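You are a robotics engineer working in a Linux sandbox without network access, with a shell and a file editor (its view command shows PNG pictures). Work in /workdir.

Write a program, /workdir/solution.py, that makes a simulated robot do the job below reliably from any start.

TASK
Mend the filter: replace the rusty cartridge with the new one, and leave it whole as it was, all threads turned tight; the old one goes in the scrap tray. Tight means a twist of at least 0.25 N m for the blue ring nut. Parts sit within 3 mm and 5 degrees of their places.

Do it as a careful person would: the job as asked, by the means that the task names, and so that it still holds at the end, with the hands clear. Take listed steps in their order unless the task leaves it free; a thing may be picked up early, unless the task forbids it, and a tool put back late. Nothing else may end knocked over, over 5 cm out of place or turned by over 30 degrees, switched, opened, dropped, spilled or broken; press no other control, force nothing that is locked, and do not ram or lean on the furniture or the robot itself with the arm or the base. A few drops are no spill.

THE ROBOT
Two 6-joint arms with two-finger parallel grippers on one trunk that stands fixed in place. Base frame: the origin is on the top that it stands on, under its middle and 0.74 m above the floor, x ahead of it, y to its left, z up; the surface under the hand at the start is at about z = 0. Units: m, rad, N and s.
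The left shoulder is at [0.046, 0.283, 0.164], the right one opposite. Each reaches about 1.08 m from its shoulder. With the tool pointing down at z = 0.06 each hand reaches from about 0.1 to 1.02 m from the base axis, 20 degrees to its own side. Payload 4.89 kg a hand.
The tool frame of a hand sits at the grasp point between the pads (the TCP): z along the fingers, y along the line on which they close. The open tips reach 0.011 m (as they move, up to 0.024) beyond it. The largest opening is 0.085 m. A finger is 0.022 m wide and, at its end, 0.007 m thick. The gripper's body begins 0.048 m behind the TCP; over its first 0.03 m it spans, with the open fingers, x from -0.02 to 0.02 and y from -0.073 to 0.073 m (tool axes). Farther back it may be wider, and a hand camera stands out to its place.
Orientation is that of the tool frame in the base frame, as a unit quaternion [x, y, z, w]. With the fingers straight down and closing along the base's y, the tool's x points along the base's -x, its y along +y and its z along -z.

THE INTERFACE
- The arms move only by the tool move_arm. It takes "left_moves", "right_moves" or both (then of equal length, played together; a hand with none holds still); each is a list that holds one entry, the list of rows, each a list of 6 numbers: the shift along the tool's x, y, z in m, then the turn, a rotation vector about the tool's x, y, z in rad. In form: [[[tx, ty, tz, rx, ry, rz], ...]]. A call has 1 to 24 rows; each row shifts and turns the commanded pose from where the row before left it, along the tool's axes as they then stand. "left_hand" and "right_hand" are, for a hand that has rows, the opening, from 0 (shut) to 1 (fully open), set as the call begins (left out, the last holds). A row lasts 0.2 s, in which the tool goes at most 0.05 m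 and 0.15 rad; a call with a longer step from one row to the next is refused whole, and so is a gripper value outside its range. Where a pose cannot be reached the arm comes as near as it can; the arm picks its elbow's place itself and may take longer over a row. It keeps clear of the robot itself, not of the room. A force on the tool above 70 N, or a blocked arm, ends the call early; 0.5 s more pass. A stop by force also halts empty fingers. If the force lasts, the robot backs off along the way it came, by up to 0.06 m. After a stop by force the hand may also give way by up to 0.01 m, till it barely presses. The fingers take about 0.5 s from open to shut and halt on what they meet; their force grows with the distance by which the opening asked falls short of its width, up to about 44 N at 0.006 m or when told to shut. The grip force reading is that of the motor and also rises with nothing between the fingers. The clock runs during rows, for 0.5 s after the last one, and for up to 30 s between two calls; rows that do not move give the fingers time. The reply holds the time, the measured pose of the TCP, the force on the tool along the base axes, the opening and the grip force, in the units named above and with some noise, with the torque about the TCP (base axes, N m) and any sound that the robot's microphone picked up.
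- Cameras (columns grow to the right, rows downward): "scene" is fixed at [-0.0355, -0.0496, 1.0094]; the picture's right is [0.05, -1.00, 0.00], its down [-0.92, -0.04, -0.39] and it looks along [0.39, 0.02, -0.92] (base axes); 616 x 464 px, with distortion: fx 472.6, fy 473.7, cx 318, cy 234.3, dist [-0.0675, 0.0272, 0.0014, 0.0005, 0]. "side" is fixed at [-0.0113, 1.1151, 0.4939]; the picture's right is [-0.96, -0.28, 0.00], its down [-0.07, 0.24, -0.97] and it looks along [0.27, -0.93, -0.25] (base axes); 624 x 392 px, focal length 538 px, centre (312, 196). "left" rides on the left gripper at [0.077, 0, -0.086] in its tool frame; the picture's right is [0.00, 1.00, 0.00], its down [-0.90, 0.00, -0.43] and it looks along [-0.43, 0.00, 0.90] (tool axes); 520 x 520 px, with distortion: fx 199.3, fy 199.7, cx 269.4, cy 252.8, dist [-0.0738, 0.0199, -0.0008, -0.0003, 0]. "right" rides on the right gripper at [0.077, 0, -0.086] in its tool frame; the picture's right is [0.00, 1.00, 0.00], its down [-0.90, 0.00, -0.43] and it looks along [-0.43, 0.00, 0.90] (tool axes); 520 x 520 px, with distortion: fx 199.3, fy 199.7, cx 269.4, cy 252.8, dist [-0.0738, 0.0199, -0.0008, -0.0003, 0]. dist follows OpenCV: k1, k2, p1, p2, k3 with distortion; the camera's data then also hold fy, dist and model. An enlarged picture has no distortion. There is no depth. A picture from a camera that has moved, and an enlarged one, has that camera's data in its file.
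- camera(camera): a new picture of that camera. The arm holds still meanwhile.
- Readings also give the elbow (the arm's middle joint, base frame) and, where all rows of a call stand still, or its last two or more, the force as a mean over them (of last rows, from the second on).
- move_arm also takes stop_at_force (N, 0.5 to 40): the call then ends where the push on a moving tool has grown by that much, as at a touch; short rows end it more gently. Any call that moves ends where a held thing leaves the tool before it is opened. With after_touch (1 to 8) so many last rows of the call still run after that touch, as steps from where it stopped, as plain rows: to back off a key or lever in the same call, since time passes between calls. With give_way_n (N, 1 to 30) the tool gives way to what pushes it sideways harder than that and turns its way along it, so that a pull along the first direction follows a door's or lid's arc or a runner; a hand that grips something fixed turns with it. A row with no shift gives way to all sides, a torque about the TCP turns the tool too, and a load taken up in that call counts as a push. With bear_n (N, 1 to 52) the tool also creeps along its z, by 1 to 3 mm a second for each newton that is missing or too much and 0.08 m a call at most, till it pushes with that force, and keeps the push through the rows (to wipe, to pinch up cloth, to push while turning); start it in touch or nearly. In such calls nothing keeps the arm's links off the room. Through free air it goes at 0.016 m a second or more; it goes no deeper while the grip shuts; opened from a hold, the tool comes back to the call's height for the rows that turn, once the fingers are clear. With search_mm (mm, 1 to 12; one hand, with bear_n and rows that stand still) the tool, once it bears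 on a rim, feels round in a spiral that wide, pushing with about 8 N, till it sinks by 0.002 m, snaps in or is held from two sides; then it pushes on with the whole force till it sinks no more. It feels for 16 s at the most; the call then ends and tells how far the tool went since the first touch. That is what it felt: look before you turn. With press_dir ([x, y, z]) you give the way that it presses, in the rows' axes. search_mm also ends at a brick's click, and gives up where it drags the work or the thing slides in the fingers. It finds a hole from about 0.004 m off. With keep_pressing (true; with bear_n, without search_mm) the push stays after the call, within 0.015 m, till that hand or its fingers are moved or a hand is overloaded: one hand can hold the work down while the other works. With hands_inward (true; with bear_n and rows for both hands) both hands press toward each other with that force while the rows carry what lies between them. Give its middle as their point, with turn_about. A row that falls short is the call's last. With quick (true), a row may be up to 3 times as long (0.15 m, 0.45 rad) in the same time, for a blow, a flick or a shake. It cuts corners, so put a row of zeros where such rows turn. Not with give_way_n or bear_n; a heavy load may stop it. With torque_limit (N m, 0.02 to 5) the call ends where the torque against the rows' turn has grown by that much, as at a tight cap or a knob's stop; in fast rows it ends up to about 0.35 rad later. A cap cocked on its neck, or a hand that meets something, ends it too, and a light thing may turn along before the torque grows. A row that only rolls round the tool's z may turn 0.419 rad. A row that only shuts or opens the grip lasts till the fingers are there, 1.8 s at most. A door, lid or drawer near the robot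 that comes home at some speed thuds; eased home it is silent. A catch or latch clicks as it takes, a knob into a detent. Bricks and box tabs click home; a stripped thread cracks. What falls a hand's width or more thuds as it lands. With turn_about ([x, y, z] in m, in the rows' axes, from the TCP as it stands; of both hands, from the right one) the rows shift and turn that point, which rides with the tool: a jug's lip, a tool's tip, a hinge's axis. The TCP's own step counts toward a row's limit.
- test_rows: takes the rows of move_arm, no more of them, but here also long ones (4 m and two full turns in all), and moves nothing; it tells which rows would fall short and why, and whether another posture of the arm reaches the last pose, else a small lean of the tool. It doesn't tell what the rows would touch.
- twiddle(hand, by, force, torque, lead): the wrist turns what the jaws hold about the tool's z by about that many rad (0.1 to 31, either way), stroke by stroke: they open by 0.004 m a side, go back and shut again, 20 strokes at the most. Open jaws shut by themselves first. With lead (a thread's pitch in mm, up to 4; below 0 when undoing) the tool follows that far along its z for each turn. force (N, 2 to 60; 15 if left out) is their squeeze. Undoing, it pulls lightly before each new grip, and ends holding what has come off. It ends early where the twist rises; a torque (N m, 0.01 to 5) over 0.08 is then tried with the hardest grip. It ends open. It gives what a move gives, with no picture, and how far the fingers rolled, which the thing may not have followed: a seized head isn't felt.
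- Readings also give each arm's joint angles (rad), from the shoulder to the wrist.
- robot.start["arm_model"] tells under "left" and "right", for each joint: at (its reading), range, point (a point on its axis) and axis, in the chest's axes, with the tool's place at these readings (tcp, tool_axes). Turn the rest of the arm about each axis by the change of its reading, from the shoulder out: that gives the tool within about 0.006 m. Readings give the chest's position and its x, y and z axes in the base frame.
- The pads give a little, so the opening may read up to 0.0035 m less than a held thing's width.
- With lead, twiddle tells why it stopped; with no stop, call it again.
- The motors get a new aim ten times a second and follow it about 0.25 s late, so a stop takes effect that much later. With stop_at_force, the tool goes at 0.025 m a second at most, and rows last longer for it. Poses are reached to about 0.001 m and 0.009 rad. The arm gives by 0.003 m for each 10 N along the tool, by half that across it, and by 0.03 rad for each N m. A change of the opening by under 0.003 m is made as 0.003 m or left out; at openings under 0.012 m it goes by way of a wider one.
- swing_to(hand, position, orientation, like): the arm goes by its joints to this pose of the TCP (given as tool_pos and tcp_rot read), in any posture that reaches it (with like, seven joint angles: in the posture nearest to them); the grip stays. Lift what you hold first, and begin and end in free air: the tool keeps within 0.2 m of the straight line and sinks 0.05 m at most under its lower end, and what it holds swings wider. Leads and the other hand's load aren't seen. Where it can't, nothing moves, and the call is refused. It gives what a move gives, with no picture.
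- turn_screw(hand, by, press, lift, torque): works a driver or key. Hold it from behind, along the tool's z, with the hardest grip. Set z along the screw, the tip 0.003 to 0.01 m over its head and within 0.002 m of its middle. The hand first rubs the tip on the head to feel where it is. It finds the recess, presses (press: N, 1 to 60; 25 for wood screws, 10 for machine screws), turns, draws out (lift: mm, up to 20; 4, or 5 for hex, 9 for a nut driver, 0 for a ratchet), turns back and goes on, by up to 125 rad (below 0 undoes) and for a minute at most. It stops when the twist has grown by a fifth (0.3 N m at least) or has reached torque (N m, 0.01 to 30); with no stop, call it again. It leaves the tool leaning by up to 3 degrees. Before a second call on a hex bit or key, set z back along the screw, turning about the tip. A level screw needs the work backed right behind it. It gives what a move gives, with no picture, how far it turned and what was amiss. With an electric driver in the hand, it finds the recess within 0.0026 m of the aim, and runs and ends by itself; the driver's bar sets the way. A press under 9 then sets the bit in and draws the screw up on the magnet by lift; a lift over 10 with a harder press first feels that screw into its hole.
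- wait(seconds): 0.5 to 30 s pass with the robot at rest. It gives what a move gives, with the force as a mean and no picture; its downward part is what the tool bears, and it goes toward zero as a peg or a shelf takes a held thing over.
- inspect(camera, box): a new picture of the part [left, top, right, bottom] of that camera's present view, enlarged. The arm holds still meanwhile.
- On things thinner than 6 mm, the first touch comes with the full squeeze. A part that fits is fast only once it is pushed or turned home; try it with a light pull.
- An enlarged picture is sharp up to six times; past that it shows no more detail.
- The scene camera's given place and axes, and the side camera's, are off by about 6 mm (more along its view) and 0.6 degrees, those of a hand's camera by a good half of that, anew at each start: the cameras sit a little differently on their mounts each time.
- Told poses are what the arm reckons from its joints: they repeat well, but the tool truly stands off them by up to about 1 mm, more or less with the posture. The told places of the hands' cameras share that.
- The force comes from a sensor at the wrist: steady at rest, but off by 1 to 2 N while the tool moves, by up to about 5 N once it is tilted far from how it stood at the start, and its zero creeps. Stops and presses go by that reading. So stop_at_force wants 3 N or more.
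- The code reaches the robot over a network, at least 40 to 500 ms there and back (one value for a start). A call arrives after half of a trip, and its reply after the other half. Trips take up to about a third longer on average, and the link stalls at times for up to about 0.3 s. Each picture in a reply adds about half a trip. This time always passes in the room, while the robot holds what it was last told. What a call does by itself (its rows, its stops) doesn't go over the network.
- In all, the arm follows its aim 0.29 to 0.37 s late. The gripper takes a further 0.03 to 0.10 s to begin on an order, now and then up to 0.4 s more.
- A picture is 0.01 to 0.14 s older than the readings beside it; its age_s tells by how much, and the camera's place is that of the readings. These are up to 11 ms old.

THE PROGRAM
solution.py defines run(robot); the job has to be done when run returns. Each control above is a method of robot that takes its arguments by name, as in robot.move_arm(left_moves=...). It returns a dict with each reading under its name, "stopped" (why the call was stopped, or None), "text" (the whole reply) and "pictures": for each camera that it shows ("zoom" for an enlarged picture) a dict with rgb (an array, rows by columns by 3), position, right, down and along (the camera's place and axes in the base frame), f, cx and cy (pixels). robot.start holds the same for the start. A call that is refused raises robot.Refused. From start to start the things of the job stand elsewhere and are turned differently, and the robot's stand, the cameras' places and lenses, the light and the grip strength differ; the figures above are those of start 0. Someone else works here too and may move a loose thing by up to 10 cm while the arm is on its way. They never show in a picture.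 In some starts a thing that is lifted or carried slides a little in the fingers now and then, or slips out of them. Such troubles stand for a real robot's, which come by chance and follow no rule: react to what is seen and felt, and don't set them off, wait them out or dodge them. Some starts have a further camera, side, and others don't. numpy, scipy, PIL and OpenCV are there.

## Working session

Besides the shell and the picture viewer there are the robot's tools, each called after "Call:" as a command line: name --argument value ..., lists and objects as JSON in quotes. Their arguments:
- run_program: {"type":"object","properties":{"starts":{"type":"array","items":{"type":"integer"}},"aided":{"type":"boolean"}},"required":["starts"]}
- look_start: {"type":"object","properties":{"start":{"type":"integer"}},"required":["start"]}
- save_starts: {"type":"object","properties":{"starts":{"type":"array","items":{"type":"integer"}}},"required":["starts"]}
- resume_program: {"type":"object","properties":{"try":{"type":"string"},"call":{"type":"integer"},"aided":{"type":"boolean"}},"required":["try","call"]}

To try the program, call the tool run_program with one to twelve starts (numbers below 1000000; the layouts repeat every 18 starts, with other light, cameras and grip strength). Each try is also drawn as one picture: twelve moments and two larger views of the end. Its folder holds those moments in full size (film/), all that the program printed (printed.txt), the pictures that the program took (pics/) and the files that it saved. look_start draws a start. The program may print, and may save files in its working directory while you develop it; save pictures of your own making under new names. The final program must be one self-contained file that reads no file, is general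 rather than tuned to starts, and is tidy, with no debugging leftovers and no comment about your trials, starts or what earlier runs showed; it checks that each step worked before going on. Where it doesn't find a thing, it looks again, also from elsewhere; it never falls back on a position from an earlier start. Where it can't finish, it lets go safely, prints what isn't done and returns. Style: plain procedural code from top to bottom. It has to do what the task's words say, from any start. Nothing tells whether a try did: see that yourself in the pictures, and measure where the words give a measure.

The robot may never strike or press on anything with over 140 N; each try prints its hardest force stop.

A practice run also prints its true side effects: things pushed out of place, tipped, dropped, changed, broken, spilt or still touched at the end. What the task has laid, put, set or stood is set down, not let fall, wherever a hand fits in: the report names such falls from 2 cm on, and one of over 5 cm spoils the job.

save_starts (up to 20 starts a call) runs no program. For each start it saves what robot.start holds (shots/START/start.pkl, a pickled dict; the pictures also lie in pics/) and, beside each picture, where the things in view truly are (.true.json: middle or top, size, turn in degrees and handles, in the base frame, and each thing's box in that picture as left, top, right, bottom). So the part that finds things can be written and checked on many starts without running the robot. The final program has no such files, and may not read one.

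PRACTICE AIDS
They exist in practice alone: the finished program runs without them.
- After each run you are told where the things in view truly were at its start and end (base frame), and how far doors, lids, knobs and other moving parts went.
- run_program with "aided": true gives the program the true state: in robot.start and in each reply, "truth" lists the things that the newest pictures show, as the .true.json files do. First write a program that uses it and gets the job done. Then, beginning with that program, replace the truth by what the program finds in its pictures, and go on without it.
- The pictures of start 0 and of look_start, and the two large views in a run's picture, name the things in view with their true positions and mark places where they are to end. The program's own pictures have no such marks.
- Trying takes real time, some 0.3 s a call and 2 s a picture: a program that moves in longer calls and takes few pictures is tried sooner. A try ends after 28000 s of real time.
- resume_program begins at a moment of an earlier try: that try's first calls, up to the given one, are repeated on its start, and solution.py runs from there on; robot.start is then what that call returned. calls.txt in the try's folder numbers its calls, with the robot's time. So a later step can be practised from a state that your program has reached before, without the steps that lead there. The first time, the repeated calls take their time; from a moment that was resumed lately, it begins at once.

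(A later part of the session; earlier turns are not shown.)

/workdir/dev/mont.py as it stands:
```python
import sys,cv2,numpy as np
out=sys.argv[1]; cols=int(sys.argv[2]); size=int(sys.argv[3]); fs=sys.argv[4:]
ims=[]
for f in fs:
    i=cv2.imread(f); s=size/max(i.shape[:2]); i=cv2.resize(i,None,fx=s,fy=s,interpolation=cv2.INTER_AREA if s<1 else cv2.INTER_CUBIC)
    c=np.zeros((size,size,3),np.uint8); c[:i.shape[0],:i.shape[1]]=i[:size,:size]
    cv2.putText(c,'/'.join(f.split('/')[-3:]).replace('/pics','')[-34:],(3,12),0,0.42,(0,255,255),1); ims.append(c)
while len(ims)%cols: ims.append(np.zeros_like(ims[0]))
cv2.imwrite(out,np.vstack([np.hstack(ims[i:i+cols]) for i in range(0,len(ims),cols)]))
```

```bash
cd /workdir; cat > dev/lib.py <<'EOF'
import numpy as np, cv2, pickle
from scipy.spatial.transform import Rotation as Rot

DOWN = Rot.from_quat([0, 1, 0, 0])
S = {}
CMD = {}
rad = np.radians

def note(r):
    for k, v in r.items():
        if k not in ('pictures',):
            S[k] = v
    return r

def pose(h):
    return np.array(S[h + '_tool_pos']), Rot.from_quat(S[h + '_tcp_rot'])

def begin(robot):
    note(robot.start)
    if 'left_tool_pos' not in S:
        note(robot.wait(seconds=0.5))
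    for h in ('left', 'right'):
        CMD[h] = pose(h)

def line(a, b, step=0.045, turn=0.14):
    (p0, R0), (p1, R1) = a, b
    rv = (R0.inv() * R1).as_rotvec()
    n = int(max(1, np.ceil(np.linalg.norm(p1 - p0) / step), np.ceil(np.linalg.norm(rv) / turn)))
    return [(p0 + (p1 - p0) * i / n, R0 * Rot.from_rotvec(rv * i / n)) for i in range(1, n + 1)]

def follow(robot, h, poses, grip=None, **kw):
    r = None
    for i in range(0, len(poses), 24):
        rows = []
        p0, R0 = CMD[h]
        for p, R in poses[i:i + 24]:
            rows.append([float(x) for x in np.r_[R0.inv().apply(p - p0), (R0.inv() * R).as_rotvec()]])
            p0, R0 = p, R
        a = {h + '_moves': [rows]}
        if grip is not None:
            a[h + '_hand'] = float(min(1, grip / 0.085))
        r = note(robot.move_arm(**a, **kw))
        CMD[h] = (p0, R0)
        extra = [l for l in r['text'].split('\n') if not l.startswith(('left_', 'right_', 'chest', 'time', 'right joints', 'left joints', 'truth'))]
        if extra:
            print('   TEXT', extra)
        if r['stopped'] or 'bear_n' in kw or 'give_way_n' in kw:
            CMD[h] = pose(h)
        if r['stopped']:
            break
    return r

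def go(robot, h, p=None, R=None, grip=None, step=0.045, turn=0.14, still=0, tag='go', **kw):
    R = CMD[h][1] if R is None else R
    p = CMD[h][0] if p is None else np.array(p, float)
    r = follow(robot, h, line(CMD[h], (p, R), step, turn) + [(p, R)] * still, grip, **kw)
    rep(h, tag)
    return r

def fmt(a, n=4):
    return '[' + ' '.join(f'{x:.{n}f}' for x in a) + ']'

def rep(h, tag=''):
    p, R = pose(h)
    print(tag, 't', S['time'], h[0], fmt(p), 'dp', fmt((p - CMD[h][0]) * 1e3, 1), 'dR', fmt((R * CMD[h][1].inv()).as_rotvec(), 3), 'F', fmt(S[h + '_force'], 1), 'T', fmt(S[h + '_wrist_torque'], 2), 'w', S[h + '_gripper_width'], 'gf', S[h + '_grasp_force'])

def truth(robot, names=('nut', 'head', 'dome'), cam='scene'):
    r = robot.camera(camera=cam)
    t = r['truth']
    t = t['things'] if isinstance(t, dict) else t
    out = {}
    for x in t:
        if 'centre' in x and any(n in x['name'] for n in names):
            out[x['name']] = x
    print('   TRUTH', '; '.join(f"{k.split()[0]} {v['centre']} yaw {v['yaw']} tilt {v['tilt']} z {v['foot_top_z']}" for k, v in out.items()))
    return out

def ori(yaw=0.0, tilt=0.0):
    return Rot.from_euler('z', yaw) * Rot.from_euler('y', tilt) * DOWN

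def project(pic, P):
    d = np.atleast_2d(P) - pic['position']
    z = d @ pic['along']
    x, y = d @ pic['right'] / z, d @ pic['down'] / z
    if 'dist' in pic:
        k1, k2, p1, p2, k3 = pic['dist']
        r2 = x * x + y * y
        s = 1 + k1 * r2 + k2 * r2 ** 2 + k3 * r2 ** 3
        x, y = x * s + 2 * p1 * x * y + p2 * (r2 + 2 * x * x), y * s + p1 * (r2 + 2 * y * y) + 2 * p2 * x * y
    return np.c_[pic['cx'] + pic['f'] * x, pic['cy'] + pic.get('fy', pic['f']) * y]

def zoom(robot, cam, P, half, pic=None):
    pic = pic or robot.camera(camera=cam)['pictures'][cam]
    u, v = project(pic, P)[0]
    return robot.inspect(camera=cam, box=[int(u - half), int(v - half), int(u + half), int(v + half)])

TILT = rad(45)
def nutpose(c, yaw, z, z0=0.010):
    R = ori(yaw, TILT)
    return np.array([c[0], c[1], z]) - R.apply([0, 0, z0]), R

def arc(c, a0, a1, z0, z1, turn=0.14):
    n = int(np.ceil(abs(a1 - a0) / turn))
    return [nutpose(c, a0 + (a1 - a0) * i / n, z0 + (z1 - z0) * i / n) for i in range(1, n + 1)]
EOF
cat > dev/e3.py <<'EOF'
def run(robot):
    begin(robot)
    side = robot.start['pictures']['side']
    c = (0.25, 0.005); h = 'right'
    go(robot, h, [0.25, 0.005, 0.22], ori())
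    zoom(robot, 'side', [0.25, 0.005, 0.29], 60, side)
    go(robot, h, *nutpose(c, 0, 0.18))
    go(robot, h, *nutpose(c, 0, 0.063), step=0.01, stop_at_force=5)
    zoom(robot, 'side', [0.27, 0.005, 0.12], 55, side)
    robot.camera(camera='right')
    follow(robot, h, arc(c, 0, rad(-45), 0.063, 0.063), stop_at_force=5); rep(h)
    truth(robot)
    go(robot, h, grip=0.0, still=4, tag='grip')
    truth(robot)
    a = -45
    for i in range(6):
        follow(robot, h, arc(c, rad(a), rad(a + 20), 0.063, 0.063, 0.07)); rep(h, f'turn {a+20}')
        a += 20
        if i % 2: truth(robot)
    go(robot, h, grip=0.085, still=3, tag='open')
    truth(robot)
EOF
cat dev/lib.py dev/e3.py > solution.py
```

```text
(no output)
```

Call:
run_program --starts '[0]' --aided true

```text
start 0: the program ran to its end; ended at 29 s after 21 calls; force stops 0; side effects: none; picture: runs/004_start0/film.png
truly, at the start (base frame, m): new cartridge middle [0.236, 0.162, 0.045], turned 150.0 degrees; red end plug middle [0.25, 0.005, 0.124], turned -90.0 degrees; clear filter dome middle [0.25, 0.005, 0.1], turned -90.0 degrees; blue ring nut middle [0.25, 0.005, 0.058], turned -90.0 degrees; rusty cartridge middle [0.25, 0.005, 0.086], turned -90.0 degrees; scrap tray top [0.255, -0.22, 0.016], turned -90.0 degrees; water filter leaflet middle [0.579, 0.039, 0.133], turned -90.0 degrees; scrap tray middle [0.255, -0.22, 0.027], turned -90.0 degrees
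truly, at the end (base frame, m): new cartridge middle [0.236, 0.162, 0.045], turned 150.0 degrees; red end plug middle [0.25, 0.005, 0.124], turned -89.0 degrees; clear filter dome middle [0.25, 0.005, 0.1], turned -89.0 degrees; blue ring nut middle [0.25, 0.005, 0.059], turned 30.0 degrees; rusty cartridge middle [0.25, 0.005, 0.086], turned -89.0 degrees; scrap tray top [0.255, -0.22, 0.016], turned -90.0 degrees; brass filter head middle [0.25, 0.005, 0.042], turned -89.0 degrees; water filter work board middle [0.3, 0.005, 0.011], turned -90.0 degrees; scrap tray middle [0.255, -0.22, 0.027], turned -90.0 degrees; water filter leaflet middle [0.579, 0.039, 0.133], turned -90.0 degrees
 gf 0.0
go t 10.3 r [0.2571 0.0055 0.0706] dp [0.0 0.5 0.5] dR [0.002 -0.001 -0.001] F [0.2 0.1 1.3] T [0.02 -0.04 -0.02] w 0.0853 gf 0.1
 t 12.8 r [0.2550 0.0001 0.0703] dp [0.0 0.1 0.2] dR [0.002 0.006 0.002] F [0.3 -0.7 0.6] T [0.05 0.13 -0.05] w 0.0853 gf 0.0
   TRUTH clear [0.25, 0.005, 0.1] yaw -90.0 tilt 0 z [0.054, 0.145]; blue [0.25, 0.005, 0.058] yaw -90.0 tilt 0 z [0.048, 0.069]; brass [0.25, 0.005, 0.042] yaw -90.0 tilt 0 z [0.012, 0.072]
grip t 15.0 r [0.2552 -0.0004 0.0704] dp [0.2 -0.4 0.3] dR [0.002 0.005 0.002] F [0.2 -0.9 0.8] T [0.05 0.13 -0.05] w 0.0592 gf 43.8
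   TRUTH clear [0.25, 0.005, 0.1] yaw -90.0 tilt 0 z [0.054, 0.145]; blue [0.25, 0.005, 0.058] yaw -90.0 tilt 0 z [0.048, 0.069]; brass [0.25, 0.005, 0.042] yaw -90.0 tilt 0 z [0.012, 0.072]
turn -25 t 17.0 r [0.2566 0.0018 0.0705] dp [0.2 -0.2 0.4] dR [0.000 0.005 0.002] F [-0.6 -0.6 2.6] T [0.04 -0.05 0.01] w 0.0592 gf 43.6
turn -5 t 18.8 r [0.2573 0.0039 0.0705] dp [0.3 -0.5 0.4] dR [-0.002 0.006 -0.001] F [0.9 -0.2 0.7] T [0.04 0.07 -0.09] w 0.0592 gf 43.9
   TRUTH clear [0.25, 0.005, 0.1] yaw -89.0 tilt 0 z [0.054, 0.145]; blue [0.25, 0.005, 0.059] yaw -50.0 tilt 0 z [0.048, 0.069]; brass [0.25, 0.005, 0.042] yaw -89.0 tilt 0 z [0.012, 0.072]
turn 15 t 20.8 r [0.2571 0.0064 0.0706] dp [0.3 -0.4 0.5] dR [-0.003 0.005 0.004] F [0.9 -4.3 2.1] T [0.10 -0.04 -0.10] w 0.0592 gf 43.5
turn 35 t 22.6 r [0.2562 0.0087 0.0708] dp [0.4 -0.4 0.7] dR [-0.006 0.003 0.004] F [1.8 -2.8 1.7] T [-0.17 -0.08 -0.07] w 0.0592 gf 43.8
   TRUTH clear [0.25, 0.005, 0.1] yaw -89.0 tilt 0 z [0.054, 0.145]; blue [0.25, 0.005, 0.059] yaw -10.0 tilt 0 z [0.048, 0.069]; brass [0.25, 0.005, 0.042] yaw -89.0 tilt 0 z [0.012, 0.072]
turn 55 t 24.6 r [0.2543 0.0106 0.0708] dp [0.2 -0.2 0.7] dR [-0.006 0.000 -0.001] F [1.8 -3.5 1.6] T [-0.14 -0.08 -0.15] w 0.0592 gf 43.7
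turn 75 t 26.4 r [0.2522 0.0113 0.0709] dp [0.4 -0.5 0.8] dR [-0.005 -0.001 0.005] F [0.8 -3.7 4.5] T [-0.14 -0.07 -0.17] w 0.0592 gf 43.3
   TRUTH clear [0.25, 0.005, 0.1] yaw -89.0 tilt 0 z [0.054, 0.145]; blue [0.25, 0.005, 0.059] yaw 30.0 tilt 0 z [0.049, 0.07]; brass [0.25, 0.005, 0.042] yaw -89.0 tilt 0 z [0.012, 0.072]
open t 28.8 r [0.2522 0.0113 0.0708] dp [0.4 -0.5 0.7] dR [-0.005 -0.001 0.005] F [1.0 -0.2 0.7] T [0.06 -0.01 -0.14] w 0.0853 gf 0.1
   TRUTH clear [0.25, 0.005, 0.1] yaw -89.0 tilt 0 z [0.054, 0.145]; blue [0.25, 0.005, 0.059] yaw 30.0 tilt 0 z [0.049, 0.07]; brass [0.25, 0.005, 0.042] yaw -89.0 tilt 0 z [0.012, 0.072]
```

```bash
cd /workdir; P=runs/004_start0/pics; head -5 runs/004_start0/printed.txt; python3 dev/mont.py m1.png 3 600 $(ls $P/*zoom.png) $(ls $P/*right.png | tail -1); python3 -c "
import cv2; i=cv2.imread('/workdir/m1.png'); cv2.imwrite('/workdir/m1.png',i)"
```

```text
go t 2.7 r [0.2495 0.0045 0.2201] dp [-0.5 -0.5 0.1] dR [-0.002 0.000 -0.002] F [0.0 0.1 0.2] T [-0.02 0.02 0.02] w 0.0853 gf 0.1
go t 4.9 r [0.2576 0.0050 0.1877] dp [0.5 0.0 0.6] dR [0.004 0.003 0.000] F [0.6 -0.1 1.0] T [0.03 0.03 -0.05] w 0.0853 gf 0.0
go t 10.3 r [0.2571 0.0055 0.0706] dp [0.0 0.5 0.5] dR [0.002 -0.001 -0.001] F [0.2 0.1 1.3] T [0.02 -0.04 -0.02] w 0.0853 gf 0.1
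 t 12.8 r [0.2550 0.0001 0.0703] dp [0.0 0.1 0.2] dR [0.002 0.006 0.002] F [0.3 -0.7 0.6] T [0.05 0.13 -0.05] w 0.0853 gf 0.0
   TRUTH clear [0.25, 0.005, 0.1] yaw -90.0 tilt 0 z [0.054, 0.145]; blue [0.25, 0.005, 0.058] yaw -90.0 tilt 0 z [0.048, 0.069]; brass [0.25, 0.005, 0.042] yaw -90.0 tilt 0 z [0.012, 0.072]
```

View /workdir/m1.png

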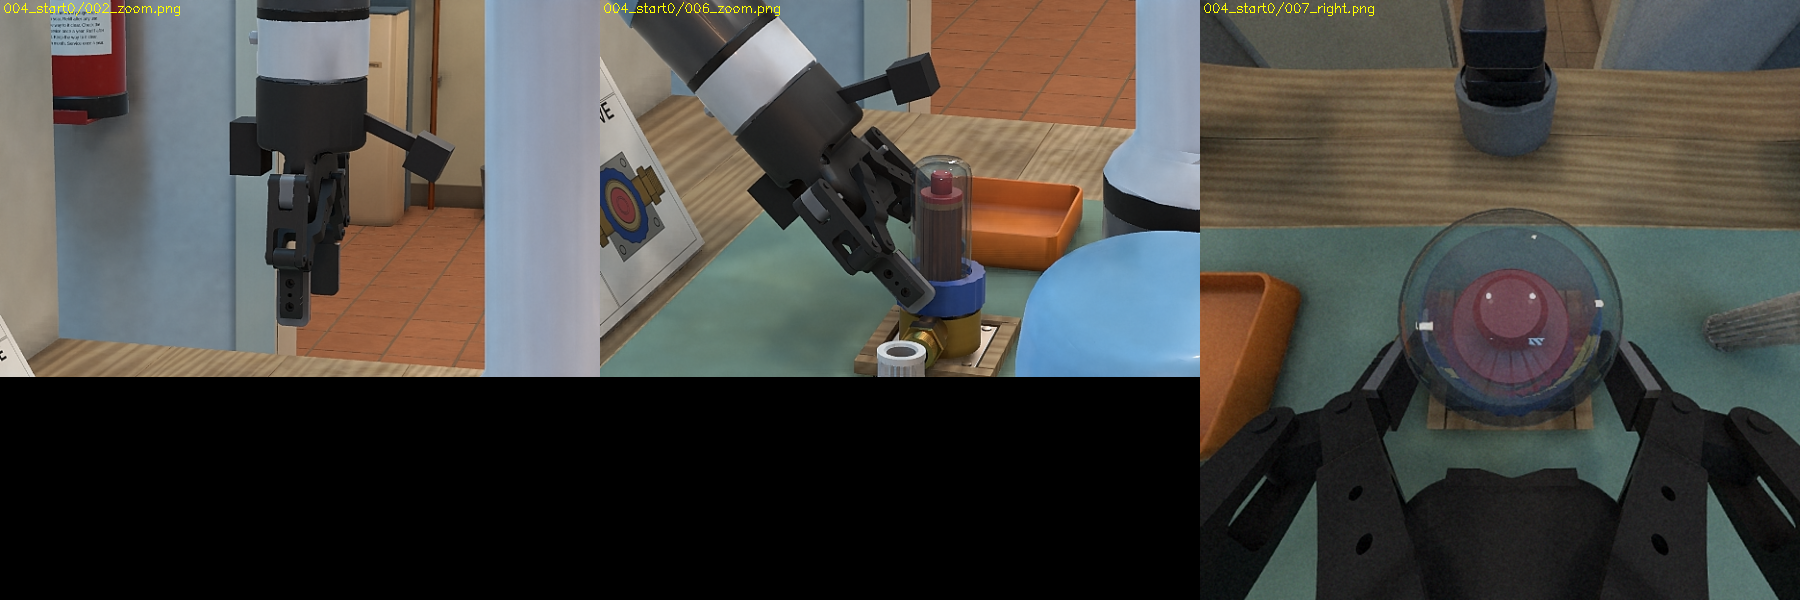

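```bash
cd /workdir; cat > dev/e4.py <<'EOF'
def fz(robot, h):
    note(robot.wait(seconds=0.6)); rep(h, '   wait')
def run(robot):
    begin(robot)
    side = robot.start['pictures']['side']
    c = (0.25, 0.005); h = 'right'
    go(robot, h, [0.25, 0.005, 0.22], ori())
    go(robot, h, *nutpose(c, rad(-45), 0.18))
    z = 0.063
    go(robot, h, *nutpose(c, rad(-45), z), step=0.02, still=1)
    for k in range(8):
        go(robot, h, grip=0.0, still=4, tag=f'grip {k}')
        z1 = z + 0.001
        follow(robot, h, arc(c, rad(-45), rad(75), z, z1)); rep(h, 'turn')
        z = z1
        fz(robot, h)
        truth(robot)
        if k >= 1:
            go(robot, h, *nutpose(c, rad(75), z + 0.003), step=0.001, still=3, tag='lift')
            truth(robot)
            go(robot, h, *nutpose(c, rad(75), z), step=0.001, still=1, tag='back')
        go(robot, h, grip=0.075, still=3, tag='open')
        follow(robot, h, arc(c, rad(75), rad(-45), z, z))
    truth(robot)
EOF
cat dev/lib.py dev/e4.py > solution.py
```

```text
(no output)
```

Call:
run_program --starts '[0]' --aided true

```text
start 0: the program ran to its end; ended at 143 s after 73 calls; force stops 0; side effects: none; picture: runs/005_start0/film.png
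truly, at the start (base frame, m): new cartridge middle [0.236, 0.162, 0.045], turned 150.0 degrees; red end plug middle [0.25, 0.005, 0.124], turned -90.0 degrees; clear filter dome middle [0.25, 0.005, 0.1], turned -90.0 degrees; blue ring nut middle [0.25, 0.005, 0.058], turned -90.0 degrees; rusty cartridge middle [0.25, 0.005, 0.086], turned -90.0 degrees; scrap tray top [0.255, -0.22, 0.016], turned -90.0 degrees; water filter leaflet middle [0.579, 0.039, 0.133], turned -90.0 degrees; scrap tray middle [0.255, -0.22, 0.027], turned -90.0 degrees
truly, at the end (base frame, m): new cartridge middle [0.237, 0.162, 0.045], turned 150.0 degrees; red end plug middle [0.252, 0.006, 0.124], turned -90.0 degrees; clear filter dome middle [0.251, 0.006, 0.1], turned -90.0 degrees; blue ring nut middle [0.251, 0.006, 0.064], turned 134.0 degrees; rusty cartridge middle [0.251, 0.006, 0.086], turned -90.0 degrees; scrap tray top [0.256, -0.22, 0.016], turned -90.0 degrees; brass filter head middle [0.251, 0.006, 0.042], turned -90.0 degrees; water filter work board middle [0.301, 0.005, 0.011], turned -90.0 degrees; scrap tray middle [0.256, -0.22, 0.027], turned -90.0 degrees; water filter leaflet middle [0.579, 0.039, 0.133], turned -90.0 degrees
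0] T [-0.17 0.33 0.00] w 0.0584 gf 43.5
turn t 112.9 r [0.2537 0.0132 0.0777] dp [1.9 1.4 0.6] dR [-0.004 0.004 -0.008] F [-5.8 -3.4 2.6] T [0.05 0.08 -0.23] w 0.0584 gf 43.1
   wait t 114.2 r [0.2537 0.0132 0.0776] dp [1.9 1.4 0.5] dR [-0.003 0.004 -0.007] F [-6.0 -3.3 3.1] T [0.07 0.09 -0.20] w 0.0584 gf 43.6
   TRUTH clear [0.252, 0.006, 0.1] yaw -90.0 tilt 1 z [0.054, 0.146]; blue [0.252, 0.006, 0.063] yaw 20.0 tilt 1 z [0.053, 0.074]; brass [0.251, 0.006, 0.042] yaw -90.0 tilt 1 z [0.012, 0.073]
lift t 116.6 r [0.2539 0.0132 0.0777] dp [2.1 1.4 -2.4] dR [-0.003 0.008 -0.005] F [-3.3 -1.5 -6.4] T [0.10 0.21 -0.24] w 0.0584 gf 43.8
   TRUTH clear [0.252, 0.006, 0.1] yaw -90.0 tilt 1 z [0.054, 0.146]; blue [0.252, 0.006, 0.063] yaw 20.0 tilt 1 z [0.053, 0.074]; brass [0.251, 0.006, 0.042] yaw -90.0 tilt 1 z [0.012, 0.073]
back t 118.6 r [0.2538 0.0133 0.0776] dp [2.0 1.5 0.5] dR [-0.005 0.005 -0.001] F [-5.5 -3.3 3.1] T [0.08 0.17 -0.24] w 0.0584 gf 43.9
open t 121.6 r [0.2533 0.0133 0.0774] dp [1.5 1.5 0.3] dR [-0.006 -0.000 -0.000] F [1.2 0.0 0.9] T [0.06 -0.01 -0.16] w 0.0752 gf 0.1
grip 7 t 127.3 r [0.2574 0.0005 0.0779] dp [2.4 0.5 0.8] dR [-0.006 0.013 0.003] F [-8.3 -8.5 4.0] T [-0.19 0.29 0.09] w 0.0588 gf 43.3
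turn t 131.2 r [0.2550 0.0133 0.0789] dp [3.2 1.5 0.8] dR [-0.001 0.008 -0.001] F [-7.1 -2.5 3.5] T [0.11 0.07 -0.23] w 0.0584 gf 43.7
   wait t 132.5 r [0.2549 0.0134 0.0790] dp [3.1 1.6 0.9] dR [-0.002 0.008 -0.002] F [-5.0 -1.9 2.7] T [0.06 0.15 -0.12] w 0.0584 gf 43.7
   TRUTH clear [0.253, 0.006, 0.1] yaw -90.0 tilt 1 z [0.054, 0.146]; blue [0.252, 0.006, 0.064] yaw 134.0 tilt 1 z [0.053, 0.076]; brass [0.252, 0.006, 0.043] yaw -90.0 tilt 1 z [0.012, 0.073]
lift t 134.9 r [0.2549 0.0134 0.0790] dp [3.1 1.6 -2.1] dR [-0.002 0.008 -0.002] F [-3.9 -0.8 -3.7] T [0.07 0.15 -0.15] w 0.0584 gf 43.5
   TRUTH clear [0.253, 0.006, 0.1] yaw -90.0 tilt 1 z [0.054, 0.146]; blue [0.252, 0.006, 0.064] yaw 134.0 tilt 1 z [0.053, 0.076]; brass [0.252, 0.006, 0.043] yaw -90.0 tilt 1 z [0.012, 0.073]
back t 137.0 r [0.2549 0.0134 0.0789] dp [3.1 1.6 0.8] dR [-0.004 0.008 -0.002] F [-4.6 -1.9 2.8] T [0.06 0.14 -0.15] w 0.0584 gf 43.5
open t 139.2 r [0.2546 0.0133 0.0786] dp [2.8 1.5 0.5] dR [-0.004 0.008 -0.002] F [1.1 0.3 0.7] T [0.03 0.01 -0.14] w 0.0756 gf 0.1
   TRUTH clear [0.251, 0.006, 0.1] yaw -90.0 tilt 0 z [0.054, 0.145]; blue [0.251, 0.006, 0.064] yaw 134.0 tilt 0 z [0.053, 0.074]; brass [0.251, 0.006, 0.042] yaw -90.0 tilt 0 z [0.012, 0.072]
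```

```bash
cd /workdir; cat runs/$(ls runs | tail -1)/printed.txt | grep -v -E "^(back|open|turn)" | sed -e 's/dR \[[^]]*\]//' -e 's/tilt 0//g' -e 's/\[0.25, 0.005, /[/g'
```

```text
go t 2.7 r [0.2493 0.0054 0.2203] dp [-0.7 0.4 0.3]  F [0.0 0.3 -0.2] T [-0.04 0.02 0.01] w 0.0853 gf 0.1
go t 5.0 r [0.2549 -0.0002 0.1880] dp [-0.1 -0.2 0.9]  F [0.3 -0.1 0.9] T [-0.03 0.11 0.00] w 0.0853 gf 0.0
go t 7.2 r [0.2546 -0.0000 0.0704] dp [-0.4 -0.0 0.3]  F [0.7 -0.8 0.7] T [0.04 0.16 0.00] w 0.0853 gf 0.1
grip 0 t 9.2 r [0.2549 -0.0009 0.0708] dp [-0.1 -0.9 0.7]  F [0.8 -4.3 1.0] T [0.01 0.14 0.03] w 0.0592 gf 43.4
   wait t 14.2 r [0.2519 0.0118 0.0715] dp [0.1 -0.0 0.4]  F [1.8 -3.7 1.1] T [0.17 0.02 -0.20] w 0.0592 gf 43.6
   TRUTH clear [0.1] yaw -89.0  z [0.054, 0.145]; blue [0.059] yaw 30.0  z [0.049, 0.07]; brass [0.042] yaw -89.0  z [0.012, 0.072]
grip 1 t 22.1 r [0.2556 -0.0002 0.0722] dp [0.6 -0.2 1.1]  F [0.2 -3.6 0.4] T [-0.04 0.11 0.04] w 0.0588 gf 43.4
   wait t 27.1 r [0.2526 0.0123 0.0730] dp [0.8 0.5 0.9]  F [0.3 -2.7 1.8] T [0.03 -0.23 -0.19] w 0.0588 gf 43.2
   TRUTH clear [0.251, 0.006, 0.1] yaw -90.0  z [0.054, 0.145]; blue [0.251, 0.006, 0.06] yaw 150.0  z [0.049, 0.071]; brass [0.25, 0.006, 0.042] yaw -90.0  z [0.012, 0.072]
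lift t 29.5 r [0.2526 0.0117 0.0736] dp [0.8 -0.1 -1.5]  F [1.8 0.0 -6.5] T [0.04 -0.06 -0.12] w 0.0588 gf 43.6
   TRUTH clear [0.251, 0.005, 0.1] yaw -90.0 tilt 1 z [0.054, 0.146]; blue [0.251, 0.005, 0.061] yaw 150.0 tilt 1 z [0.05, 0.072]; brass [0.043] yaw -90.0 tilt 1 z [0.012, 0.074]
grip 2 t 39.0 r [0.2565 -0.0002 0.0725] dp [1.5 -0.2 0.4]  F [0.3 -3.1 0.4] T [-0.24 0.21 0.01] w 0.0584 gf 43.3
   wait t 44.1 r [0.2530 0.0127 0.0738] dp [1.2 0.9 0.7]  F [-2.3 0.1 2.3] T [0.04 -0.08 -0.23] w 0.0584 gf 43.3
   TRUTH clear [0.251, 0.005, 0.1] yaw -89.0 tilt 1 z [0.054, 0.146]; blue [0.251, 0.005, 0.061] yaw -91.0 tilt 1 z [0.05, 0.072]; brass [0.042] yaw -89.0 tilt 1 z [0.012, 0.073]
lift t 46.5 r [0.2529 0.0122 0.0740] dp [1.1 0.4 -2.1]  F [1.5 0.3 -7.1] T [0.09 -0.01 -0.16] w 0.0584 gf 43.0
   TRUTH clear [0.251, 0.005, 0.1] yaw -89.0 tilt 1 z [0.054, 0.146]; blue [0.061] yaw -91.0 tilt 1 z [0.05, 0.072]; brass [0.043] yaw -89.0 tilt 1 z [0.012, 0.073]
grip 3 t 56.0 r [0.2561 0.0001 0.0737] dp [1.1 0.1 0.6]  F [-2.8 -4.3 1.3] T [0.06 0.12 -0.01] w 0.0592 gf 43.6
   wait t 61.1 r [0.2531 0.0125 0.0741] dp [1.3 0.7 0.0]  F [-3.0 -3.6 2.5] T [0.02 -0.05 -0.20] w 0.0592 gf 43.4
   TRUTH clear [0.25, 0.006, 0.1] yaw -90.0  z [0.054, 0.145]; blue [0.251, 0.006, 0.061] yaw 27.0  z [0.051, 0.072]; brass [0.251, 0.006, 0.042] yaw -90.0  z [0.012, 0.072]
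lift t 63.6 r [0.2536 0.0126 0.0744] dp [1.8 0.8 -2.7]  F [-1.1 -1.1 -7.3] T [-0.02 0.17 -0.20] w 0.0592 gf 43.4
   TRUTH clear [0.251, 0.006, 0.1] yaw -90.0  z [0.054, 0.146]; blue [0.251, 0.006, 0.061] yaw 27.0  z [0.051, 0.072]; brass [0.251, 0.006, 0.042] yaw -90.0  z [0.012, 0.073]
grip 4 t 73.4 r [0.2567 0.0000 0.0744] dp [1.7 0.0 0.3]  F [-2.3 -3.9 1.9] T [-0.24 0.41 0.03] w 0.0592 gf 43.8
   wait t 78.5 r [0.2535 0.0129 0.0753] dp [1.7 1.1 0.2]  F [-3.6 -0.4 1.7] T [0.04 0.00 -0.23] w 0.0592 gf 43.7
   TRUTH clear [0.251, 0.006, 0.1] yaw -90.0 tilt 1 z [0.054, 0.146]; blue [0.251, 0.006, 0.062] yaw 146.0 tilt 1 z [0.051, 0.073]; brass [0.251, 0.006, 0.042] yaw -90.0 tilt 1 z [0.012, 0.073]
lift t 80.8 r [0.2539 0.0128 0.0756] dp [2.1 1.0 -2.5]  F [-2.1 0.9 -7.7] T [0.14 0.22 -0.19] w 0.0592 gf 43.5
   TRUTH clear [0.252, 0.006, 0.1] yaw -90.0 tilt 1 z [0.054, 0.146]; blue [0.252, 0.006, 0.062] yaw 146.0 tilt 1 z [0.051, 0.074]; brass [0.251, 0.006, 0.043] yaw -90.0 tilt 1 z [0.012, 0.073]
grip 5 t 91.2 r [0.2573 0.0001 0.0757] dp [2.3 0.1 0.6]  F [-5.5 -3.8 1.6] T [-0.14 0.32 0.04] w 0.058 gf 43.9
   wait t 96.2 r [0.2537 0.0136 0.0766] dp [1.9 1.8 0.5]  F [-6.2 0.5 2.2] T [-0.11 0.17 -0.24] w 0.058 gf 43.9
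   TRUTH clear [0.251, 0.006, 0.1] yaw -90.0  z [0.054, 0.146]; blue [0.251, 0.006, 0.063] yaw -95.0  z [0.052, 0.073]; brass [0.251, 0.006, 0.042] yaw -90.0  z [0.012, 0.073]
lift t 98.6 r [0.2540 0.0133 0.0769] dp [2.2 1.5 -2.2]  F [-3.6 1.1 -7.4] T [0.09 0.35 -0.21] w 0.058 gf 43.3
   TRUTH clear [0.251, 0.006, 0.1] yaw -90.0 tilt 1 z [0.054, 0.146]; blue [0.252, 0.006, 0.063] yaw -95.0 tilt 1 z [0.052, 0.074]; brass [0.251, 0.006, 0.043] yaw -90.0 tilt 1 z [0.012, 0.073]
grip 6 t 109.2 r [0.2569 0.0005 0.0769] dp [1.9 0.5 0.8]  F [-6.1 -4.9 3.0] T [-0.17 0.33 0.00] w 0.0584 gf 43.5
   wait t 114.2 r [0.2537 0.0132 0.0776] dp [1.9 1.4 0.5]  F [-6.0 -3.3 3.1] T [0.07 0.09 -0.20] w 0.0584 gf 43.6
   TRUTH clear [0.252, 0.006, 0.1] yaw -90.0 tilt 1 z [0.054, 0.146]; blue [0.252, 0.006, 0.063] yaw 20.0 tilt 1 z [0.053, 0.074]; brass [0.251, 0.006, 0.042] yaw -90.0 tilt 1 z [0.012, 0.073]
lift t 116.6 r [0.2539 0.0132 0.0777] dp [2.1 1.4 -2.4]  F [-3.3 -1.5 -6.4] T [0.10 0.21 -0.24] w 0.0584 gf 43.8
   TRUTH clear [0.252, 0.006, 0.1] yaw -90.0 tilt 1 z [0.054, 0.146]; blue [0.252, 0.006, 0.063] yaw 20.0 tilt 1 z [0.053, 0.074]; brass [0.251, 0.006, 0.042] yaw -90.0 tilt 1 z [0.012, 0.073]
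grip 7 t 127.3 r [0.2574 0.0005 0.0779] dp [2.4 0.5 0.8]  F [-8.3 -8.5 4.0] T [-0.19 0.29 0.09] w 0.0588 gf 43.3
   wait t 132.5 r [0.2549 0.0134 0.0790] dp [3.1 1.6 0.9]  F [-5.0 -1.9 2.7] T [0.06 0.15 -0.12] w 0.0584 gf 43.7
   TRUTH clear [0.253, 0.006, 0.1] yaw -90.0 tilt 1 z [0.054, 0.146]; blue [0.252, 0.006, 0.064] yaw 134.0 tilt 1 z [0.053, 0.076]; brass [0.252, 0.006, 0.043] yaw -90.0 tilt 1 z [0.012, 0.073]
lift t 134.9 r [0.2549 0.0134 0.0790] dp [3.1 1.6 -2.1]  F [-3.9 -0.8 -3.7] T [0.07 0.15 -0.15] w 0.0584 gf 43.5
   TRUTH clear [0.253, 0.006, 0.1] yaw -90.0 tilt 1 z [0.054, 0.146]; blue [0.252, 0.006, 0.064] yaw 134.0 tilt 1 z [0.053, 0.076]; brass [0.252, 0.006, 0.043] yaw -90.0 tilt 1 z [0.012, 0.073]
   TRUTH clear [0.251, 0.006, 0.1] yaw -90.0  z [0.054, 0.145]; blue [0.251, 0.006, 0.064] yaw 134.0  z [0.053, 0.074]; brass [0.251, 0.006, 0.042] yaw -90.0  z [0.012, 0.072]
```

```bash
cd /workdir; cat > dev/e4.py <<'EOF'
def sync(robot, h):
    CMD[h] = pose(h)
def run(robot):
    begin(robot)
    side = robot.start['pictures']['side']
    c = (0.25, 0.005); h = 'right'
    go(robot, h, [0.25, 0.005, 0.22], ori())
    go(robot, h, *nutpose(c, rad(-45), 0.18), still=2)
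    z = 0.063
    sync(robot, h)
    go(robot, h, *nutpose(c, rad(-45), z), step=0.02, still=2)
    for k in range(12):
        sync(robot, h)
        go(robot, h, *nutpose(c, rad(-45), z), still=1, tag='fix')
        go(robot, h, grip=0.0, still=3, tag=f'grip {k}')
        z1 = z + 0.002 / 3
        follow(robot, h, arc(c, rad(-45), rad(75), z, z1) + [nutpose(c, rad(75), z1)] * 2); rep(h, 'turn')
        z = z1
        if k >= 6:
            truth(robot)
            go(robot, h, *nutpose(c, rad(75), z + 0.003), step=0.001, still=3, tag='lift')
            truth(robot)
            if pose(h)[0][2] - CMD[h][0][2] > -0.001:
                break
            go(robot, h, *nutpose(c, rad(75), z), step=0.001, still=1, tag='back')
        go(robot, h, grip=0.075, still=2, tag='open')
        follow(robot, h, arc(c, rad(75), rad(-45), z, z) + [nutpose(c, rad(-45), z)] * 2); rep(h, 'return')
    truth(robot)
    zoom(robot, 'side', [0.25, 0.005, 0.08], 35, side)
EOF
cat dev/lib.py dev/e4.py > solution.py
```

```text
(no output)
```

Call:
run_program --starts '[0]' --aided true

```text
start 0: the program ran to its end; ended at 183 s after 86 calls; force stops 0; side effects: inlet nut is still touched; picture: runs/006_start0/film.png
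truly, at the start (base frame, m): new cartridge middle [0.236, 0.162, 0.045], turned 150.0 degrees; red end plug middle [0.25, 0.005, 0.124], turned -90.0 degrees; clear filter dome middle [0.25, 0.005, 0.1], turned -90.0 degrees; blue ring nut middle [0.25, 0.005, 0.058], turned -90.0 degrees; rusty cartridge middle [0.25, 0.005, 0.086], turned -90.0 degrees; scrap tray top [0.255, -0.22, 0.016], turned -90.0 degrees; water filter leaflet middle [0.579, 0.039, 0.133], turned -90.0 degrees; scrap tray middle [0.255, -0.22, 0.027], turned -90.0 degrees
truly, at the end (base frame, m): new cartridge middle [0.236, 0.162, 0.045], turned 150.0 degrees; red end plug middle [0.25, 0.005, 0.124], turned -89.0 degrees; clear filter dome middle [0.251, 0.005, 0.1], turned -89.0 degrees; blue ring nut middle [0.25, 0.006, 0.069], turned -92.0 degrees; rusty cartridge middle [0.25, 0.005, 0.086], turned -89.0 degrees; scrap tray top [0.255, -0.22, 0.016], turned -90.0 degrees; brass filter head middle [0.25, 0.005, 0.042], turned -89.0 degrees; water filter work board middle [0.3, 0.005, 0.011], turned -90.0 degrees; scrap tray middle [0.255, -0.22, 0.027], turned -90.0 degrees; water filter leaflet middle [0.579, 0.039, 0.133], turned -90.0 degrees
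.0 0.5] T [-0.02 0.16 0.01] w 0.0752 gf 0.0
fix t 155.8 r [0.2558 -0.0001 0.0759] dp [0.8 -0.1 -0.8] dR [0.007 -0.006 0.002] F [0.2 -0.4 0.7] T [0.00 0.11 -0.04] w 0.0752 gf 0.1
grip 10 t 157.5 r [0.2557 -0.0008 0.0761] dp [0.7 -0.8 -0.6] dR [0.002 -0.004 -0.000] F [-0.2 -4.0 0.9] T [0.01 0.09 -0.01] w 0.0588 gf 43.4
turn t 161.7 r [0.2518 0.0117 0.0770] dp [-0.0 -0.1 -0.4] dR [0.004 -0.001 0.002] F [0.7 0.8 0.1] T [0.06 0.15 -0.15] w 0.0588 gf 43.4
   TRUTH clear [0.25, 0.005, 0.1] yaw -89.0 tilt 0 z [0.054, 0.145]; blue [0.25, 0.005, 0.066] yaw 149.0 tilt 0 z [0.055, 0.077]; brass [0.25, 0.005, 0.042] yaw -89.0 tilt 0 z [0.012, 0.072]
lift t 164.1 r [0.2515 0.0118 0.0781] dp [-0.3 -0.0 -2.3] dR [0.003 -0.005 -0.001] F [1.1 -0.2 -7.3] T [0.08 -0.02 -0.16] w 0.0588 gf 43.0
   TRUTH clear [0.25, 0.006, 0.101] yaw -89.0 tilt 1 z [0.055, 0.147]; blue [0.25, 0.005, 0.067] yaw 148.0 tilt 1 z [0.056, 0.078]; brass [0.25, 0.005, 0.043] yaw -89.0 tilt 1 z [0.013, 0.074]
back t 166.0 r [0.2520 0.0116 0.0771] dp [0.2 -0.2 -0.3] dR [0.003 -0.003 0.000] F [2.4 0.0 -3.9] T [0.09 -0.01 -0.13] w 0.0588 gf 43.2
open t 168.4 r [0.2522 0.0116 0.0769] dp [0.4 -0.2 -0.5] dR [0.004 -0.001 0.001] F [0.8 0.3 1.0] T [0.04 -0.05 -0.10] w 0.0748 gf 0.1
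return t 172.6 r [0.2557 0.0002 0.0779] dp [0.7 0.2 0.5] dR [0.002 -0.002 -0.002] F [0.4 0.0 0.4] T [-0.01 0.15 0.01] w 0.0748 gf 0.1
fix t 173.8 r [0.2559 0.0002 0.0770] dp [0.9 0.2 -0.4] dR [0.002 -0.002 -0.002] F [0.2 -0.2 0.5] T [0.01 0.12 -0.01] w 0.0748 gf 0.0
grip 11 t 175.6 r [0.2556 -0.0002 0.0771] dp [0.6 -0.2 -0.3] dR [0.002 -0.002 -0.002] F [0.1 -0.7 0.4] T [0.05 0.14 -0.05] w 0.0584 gf 43.7
turn t 179.7 r [0.2522 0.0116 0.0779] dp [0.4 -0.2 -0.2] dR [-0.005 0.000 0.009] F [1.2 -4.5 0.7] T [0.08 -0.01 -0.14] w 0.0584 gf 43.6
   TRUTH clear [0.251, 0.005, 0.1] yaw -89.0 tilt 0 z [0.054, 0.145]; blue [0.25, 0.005, 0.067] yaw -92.0 tilt 0 z [0.056, 0.077]; brass [0.25, 0.005, 0.042] yaw -89.0 tilt 0 z [0.012, 0.072]
lift t 182.1 r [0.2524 0.0124 0.0805] dp [0.6 0.6 -0.6] dR [-0.005 0.001 0.004] F [1.2 -1.5 0.7] T [-0.02 -0.01 -0.11] w 0.0584 gf 43.7
   TRUTH clear [0.251, 0.005, 0.1] yaw -89.0 tilt 0 z [0.054, 0.145]; blue [0.25, 0.006, 0.069] yaw -92.0 tilt 0 z [0.058, 0.08]; brass [0.25, 0.005, 0.042] yaw -89.0 tilt 0 z [0.012, 0.072]
   TRUTH clear [0.251, 0.005, 0.1] yaw -89.0 tilt 0 z [0.054, 0.145]; blue [0.25, 0.006, 0.069] yaw -92.0 tilt 0 z [0.058, 0.08]; brass [0.25, 0.005, 0.042] yaw -89.0 tilt 0 z [0.012, 0.072]
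```

```bash
cd /workdir; cat runs/$(ls runs | tail -1)/printed.txt | grep -v -E "^(back)" | sed -e 's/dR \[[^]]*\]//' -e 's/tilt 0//g' -e 's/\[0.25, 0.005, /[/g' -e 's/ r \[[^]]*\]//' -e 's/TRUTH clear[^;]*;//' | tail -42; tail -3 runs/$(ls runs | tail -1)/calls.txt
```

```text
    blue [0.25, 0.004, 0.065] yaw 29.0 tilt 1 z [0.054, 0.076]; brass [0.25, 0.004, 0.043] yaw -90.0 tilt 1 z [0.013, 0.074]
open t 98.0 dp [-0.0 -0.2 0.3]  F [1.3 0.4 0.8] T [0.02 0.02 -0.16] w 0.0752 gf 0.1
return t 102.2 dp [0.8 -0.0 0.1]  F [0.8 -0.1 0.1] T [0.03 0.20 0.03] w 0.0752 gf 0.0
fix t 103.3 dp [-0.4 0.2 0.2]  F [1.2 -0.6 0.3] T [0.07 0.23 0.03] w 0.0752 gf 0.2
grip 7 t 105.1 dp [0.1 -0.3 0.4]  F [0.7 -0.1 0.7] T [-0.04 0.17 0.01] w 0.0584 gf 42.8
turn t 109.3 dp [0.5 -1.2 0.4]  F [2.3 -2.8 0.3] T [0.11 0.22 -0.23] w 0.0584 gf 43.6
    blue [0.064] yaw 150.0  z [0.053, 0.074]; brass [0.042] yaw -90.0  z [0.012, 0.072]
lift t 111.7 dp [0.1 -0.4 -1.7]  F [1.3 0.1 -7.6] T [0.07 0.05 -0.18] w 0.0584 gf 43.1
    blue [0.065] yaw 150.0  z [0.054, 0.076]; brass [0.25, 0.006, 0.043] yaw -90.0  z [0.013, 0.074]
open t 115.2 dp [0.3 0.7 0.1]  F [1.2 -0.1 0.9] T [0.06 0.01 -0.16] w 0.0756 gf 0.1
return t 119.4 dp [0.8 0.2 0.9]  F [0.1 -0.3 0.6] T [0.02 0.11 -0.02] w 0.0756 gf 0.1
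fix t 120.5 dp [-0.2 0.4 -0.2]  F [-0.1 -0.3 0.9] T [-0.03 0.06 -0.04] w 0.0756 gf 0.1
grip 8 t 122.5 dp [0.3 0.3 0.2]  F [-0.7 -0.3 4.3] T [-0.02 0.06 -0.02] w 0.0588 gf 43.6
turn t 126.7 dp [0.2 -0.0 0.2]  F [1.3 -3.0 0.7] T [0.07 0.18 -0.18] w 0.0588 gf 44.0
    blue [0.064] yaw -89.0  z [0.054, 0.075]; brass [0.042] yaw -89.0  z [0.012, 0.072]
lift t 129.1 dp [-0.0 -0.1 -1.5]  F [1.3 0.4 -7.3] T [0.03 -0.06 -0.12] w 0.0588 gf 43.4
    blue [0.066] yaw -90.0  z [0.055, 0.076]; brass [0.043] yaw -89.0  z [0.013, 0.073]
open t 132.7 dp [-0.2 -0.2 0.3]  F [0.9 0.3 0.6] T [-0.01 -0.01 -0.13] w 0.0756 gf 0.1
return t 136.8 dp [0.5 0.5 0.5]  F [0.3 -0.5 0.3] T [0.04 0.15 -0.03] w 0.0756 gf 0.1
fix t 138.0 dp [0.8 0.4 -0.8]  F [-0.2 -0.5 0.8] T [0.01 0.06 -0.06] w 0.0756 gf 0.1
grip 9 t 139.9 dp [0.6 -1.1 -0.4]  F [0.0 -4.1 1.0] T [0.01 0.11 0.01] w 0.0592 gf 43.8
turn t 144.1 dp [0.4 0.5 -0.4]  F [0.5 1.2 -2.8] T [0.07 -0.03 -0.09] w 0.0592 gf 43.9
    blue [0.065] yaw 29.0  z [0.055, 0.076]; brass [0.042] yaw -89.0  z [0.012, 0.072]
lift t 146.5 dp [0.4 -0.1 -2.1]  F [1.3 2.1 -7.2] T [0.26 -0.09 -0.17] w 0.0592 gf 43.4
    blue [0.25, 0.004, 0.066] yaw 29.0  z [0.056, 0.077]; brass [0.25, 0.004, 0.043] yaw -90.0  z [0.013, 0.074]
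open t 150.4 dp [0.2 0.2 -0.5]  F [1.1 -0.4 1.2] T [0.13 -0.01 -0.16] w 0.0752 gf 0.1
return t 154.6 dp [0.8 0.0 0.3]  F [0.6 0.0 0.5] T [-0.02 0.16 0.01] w 0.0752 gf 0.0
fix t 155.8 dp [0.8 -0.1 -0.8]  F [0.2 -0.4 0.7] T [0.00 0.11 -0.04] w 0.0752 gf 0.1
grip 10 t 157.5 dp [0.7 -0.8 -0.6]  F [-0.2 -4.0 0.9] T [0.01 0.09 -0.01] w 0.0588 gf 43.4
turn t 161.7 dp [-0.0 -0.1 -0.4]  F [0.7 0.8 0.1] T [0.06 0.15 -0.15] w 0.0588 gf 43.4
    blue [0.066] yaw 149.0  z [0.055, 0.077]; brass [0.042] yaw -89.0  z [0.012, 0.072]
lift t 164.1 dp [-0.3 -0.0 -2.3]  F [1.1 -0.2 -7.3] T [0.08 -0.02 -0.16] w 0.0588 gf 43.0
    blue [0.067] yaw 148.0 tilt 1 z [0.056, 0.078]; brass [0.043] yaw -89.0 tilt 1 z [0.013, 0.074]
open t 168.4 dp [0.4 -0.2 -0.5]  F [0.8 0.3 1.0] T [0.04 -0.05 -0.10] w 0.0748 gf 0.1
return t 172.6 dp [0.7 0.2 0.5]  F [0.4 0.0 0.4] T [-0.01 0.15 0.01] w 0.0748 gf 0.1
fix t 173.8 dp [0.9 0.2 -0.4]  F [0.2 -0.2 0.5] T [0.01 0.12 -0.01] w 0.0748 gf 0.0
grip 11 t 175.6 dp [0.6 -0.2 -0.3]  F [0.1 -0.7 0.4] T [0.05 0.14 -0.05] w 0.0584 gf 43.7
turn t 179.7 dp [0.4 -0.2 -0.2]  F [1.2 -4.5 0.7] T [0.08 -0.01 -0.14] w 0.0584 gf 43.6
    blue [0.067] yaw -92.0  z [0.056, 0.077]; brass [0.042] yaw -89.0  z [0.012, 0.072]
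lift t 182.1 dp [0.6 0.6 -0.6]  F [1.2 -1.5 0.7] T [-0.02 -0.01 -0.11] w 0.0584 gf 43.7
    blue [0.25, 0.006, 0.069] yaw -92.0  z [0.058, 0.08]; brass [0.042] yaw -89.0  z [0.012, 0.072]
    blue [0.25, 0.006, 0.069] yaw -92.0  z [0.058, 0.08]; brass [0.042] yaw -89.0  z [0.012, 0.072]
84 182.3 s camera
85 182.5 s camera
86 182.8 s inspect
```

```bash
cd /workdir; cat >> dev/lib.py <<'EOF'

def sync(robot, h):
    CMD[h] = pose(h)

def at(robot, h, p, R=None, grip=None, tag='at', **kw):
    go(robot, h, p, R, grip, still=2, tag=tag + '0', **kw)
    want = CMD[h]
    sync(robot, h)
    if np.linalg.norm(want[0] - CMD[h][0]) > 0.0005:
        go(robot, h, *want, still=1, tag=tag)
EOF
cat > dev/e5.py <<'EOF'
ALL = ('nut', 'head', 'dome', 'plug', 'cartridge')
def run(robot):
    begin(robot)
    side = robot.camera(camera='side')['pictures']['side']
    c = (0.25, 0.005); h = 'right'
    p, R = CMD[h]
    go(robot, h, p + [0, 0, 0.03], step=0.005, stop_at_force=4, tag='nut up')
    zoom(robot, 'side', [0.25, 0.005, 0.075], 33, side)
    go(robot, h, p + [0, 0, 0.11], step=0.01, stop_at_force=4, tag='nut up')
    truth(robot, ALL)
    go(robot, h, *nutpose((0.37, -0.22), rad(0), 0.2))
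    robot.camera(camera='right')
    h = 'left'
    go(robot, h, [0.25, 0.005, 0.22], ori())
    at(robot, h, [0.25, 0.005, 0.125], grip=0.06)
    go(robot, h, grip=0.036, still=3, tag='grip dome')
    go(robot, h, [0.25, 0.005, 0.14], step=0.001, stop_at_force=5, tag='dome up')
    truth(robot, ALL)
    go(robot, h, [0.25, 0.005, 0.225], step=0.01, stop_at_force=5, tag='dome up')
    zoom(robot, 'side', [0.25, 0.005, 0.075], 33, side)
    zoom(robot, 'side', [0.25, 0.005, 0.18], 33, side)
    robot.camera(camera='left')
    go(robot, h, [0.38, 0.12, 0.225])
    go(robot, h, [0.38, 0.12, 0.09])
    go(robot, h, [0.38, 0.12, 0.07], step=0.002, stop_at_force=3, tag='dome down')
    go(robot, h, grip=0.06, still=2)
    go(robot, h, [0.38, 0.12, 0.2])
    go(robot, h, [0.25, 0.005, 0.2], grip=0.04)
    at(robot, h, [0.25, 0.005, 0.148])
    go(robot, h, grip=0.011, still=3, tag='grip plug')
    go(robot, h, [0.25, 0.005, 0.165], step=0.001, stop_at_force=5, tag='plug up')
    truth(robot, ALL)
    zoom(robot, 'side', [0.25, 0.005, 0.12], 33, side)
    robot.camera(camera='left')
EOF
cat dev/lib.py dev/e5.py > solution.py
```

```text
(no output)
```

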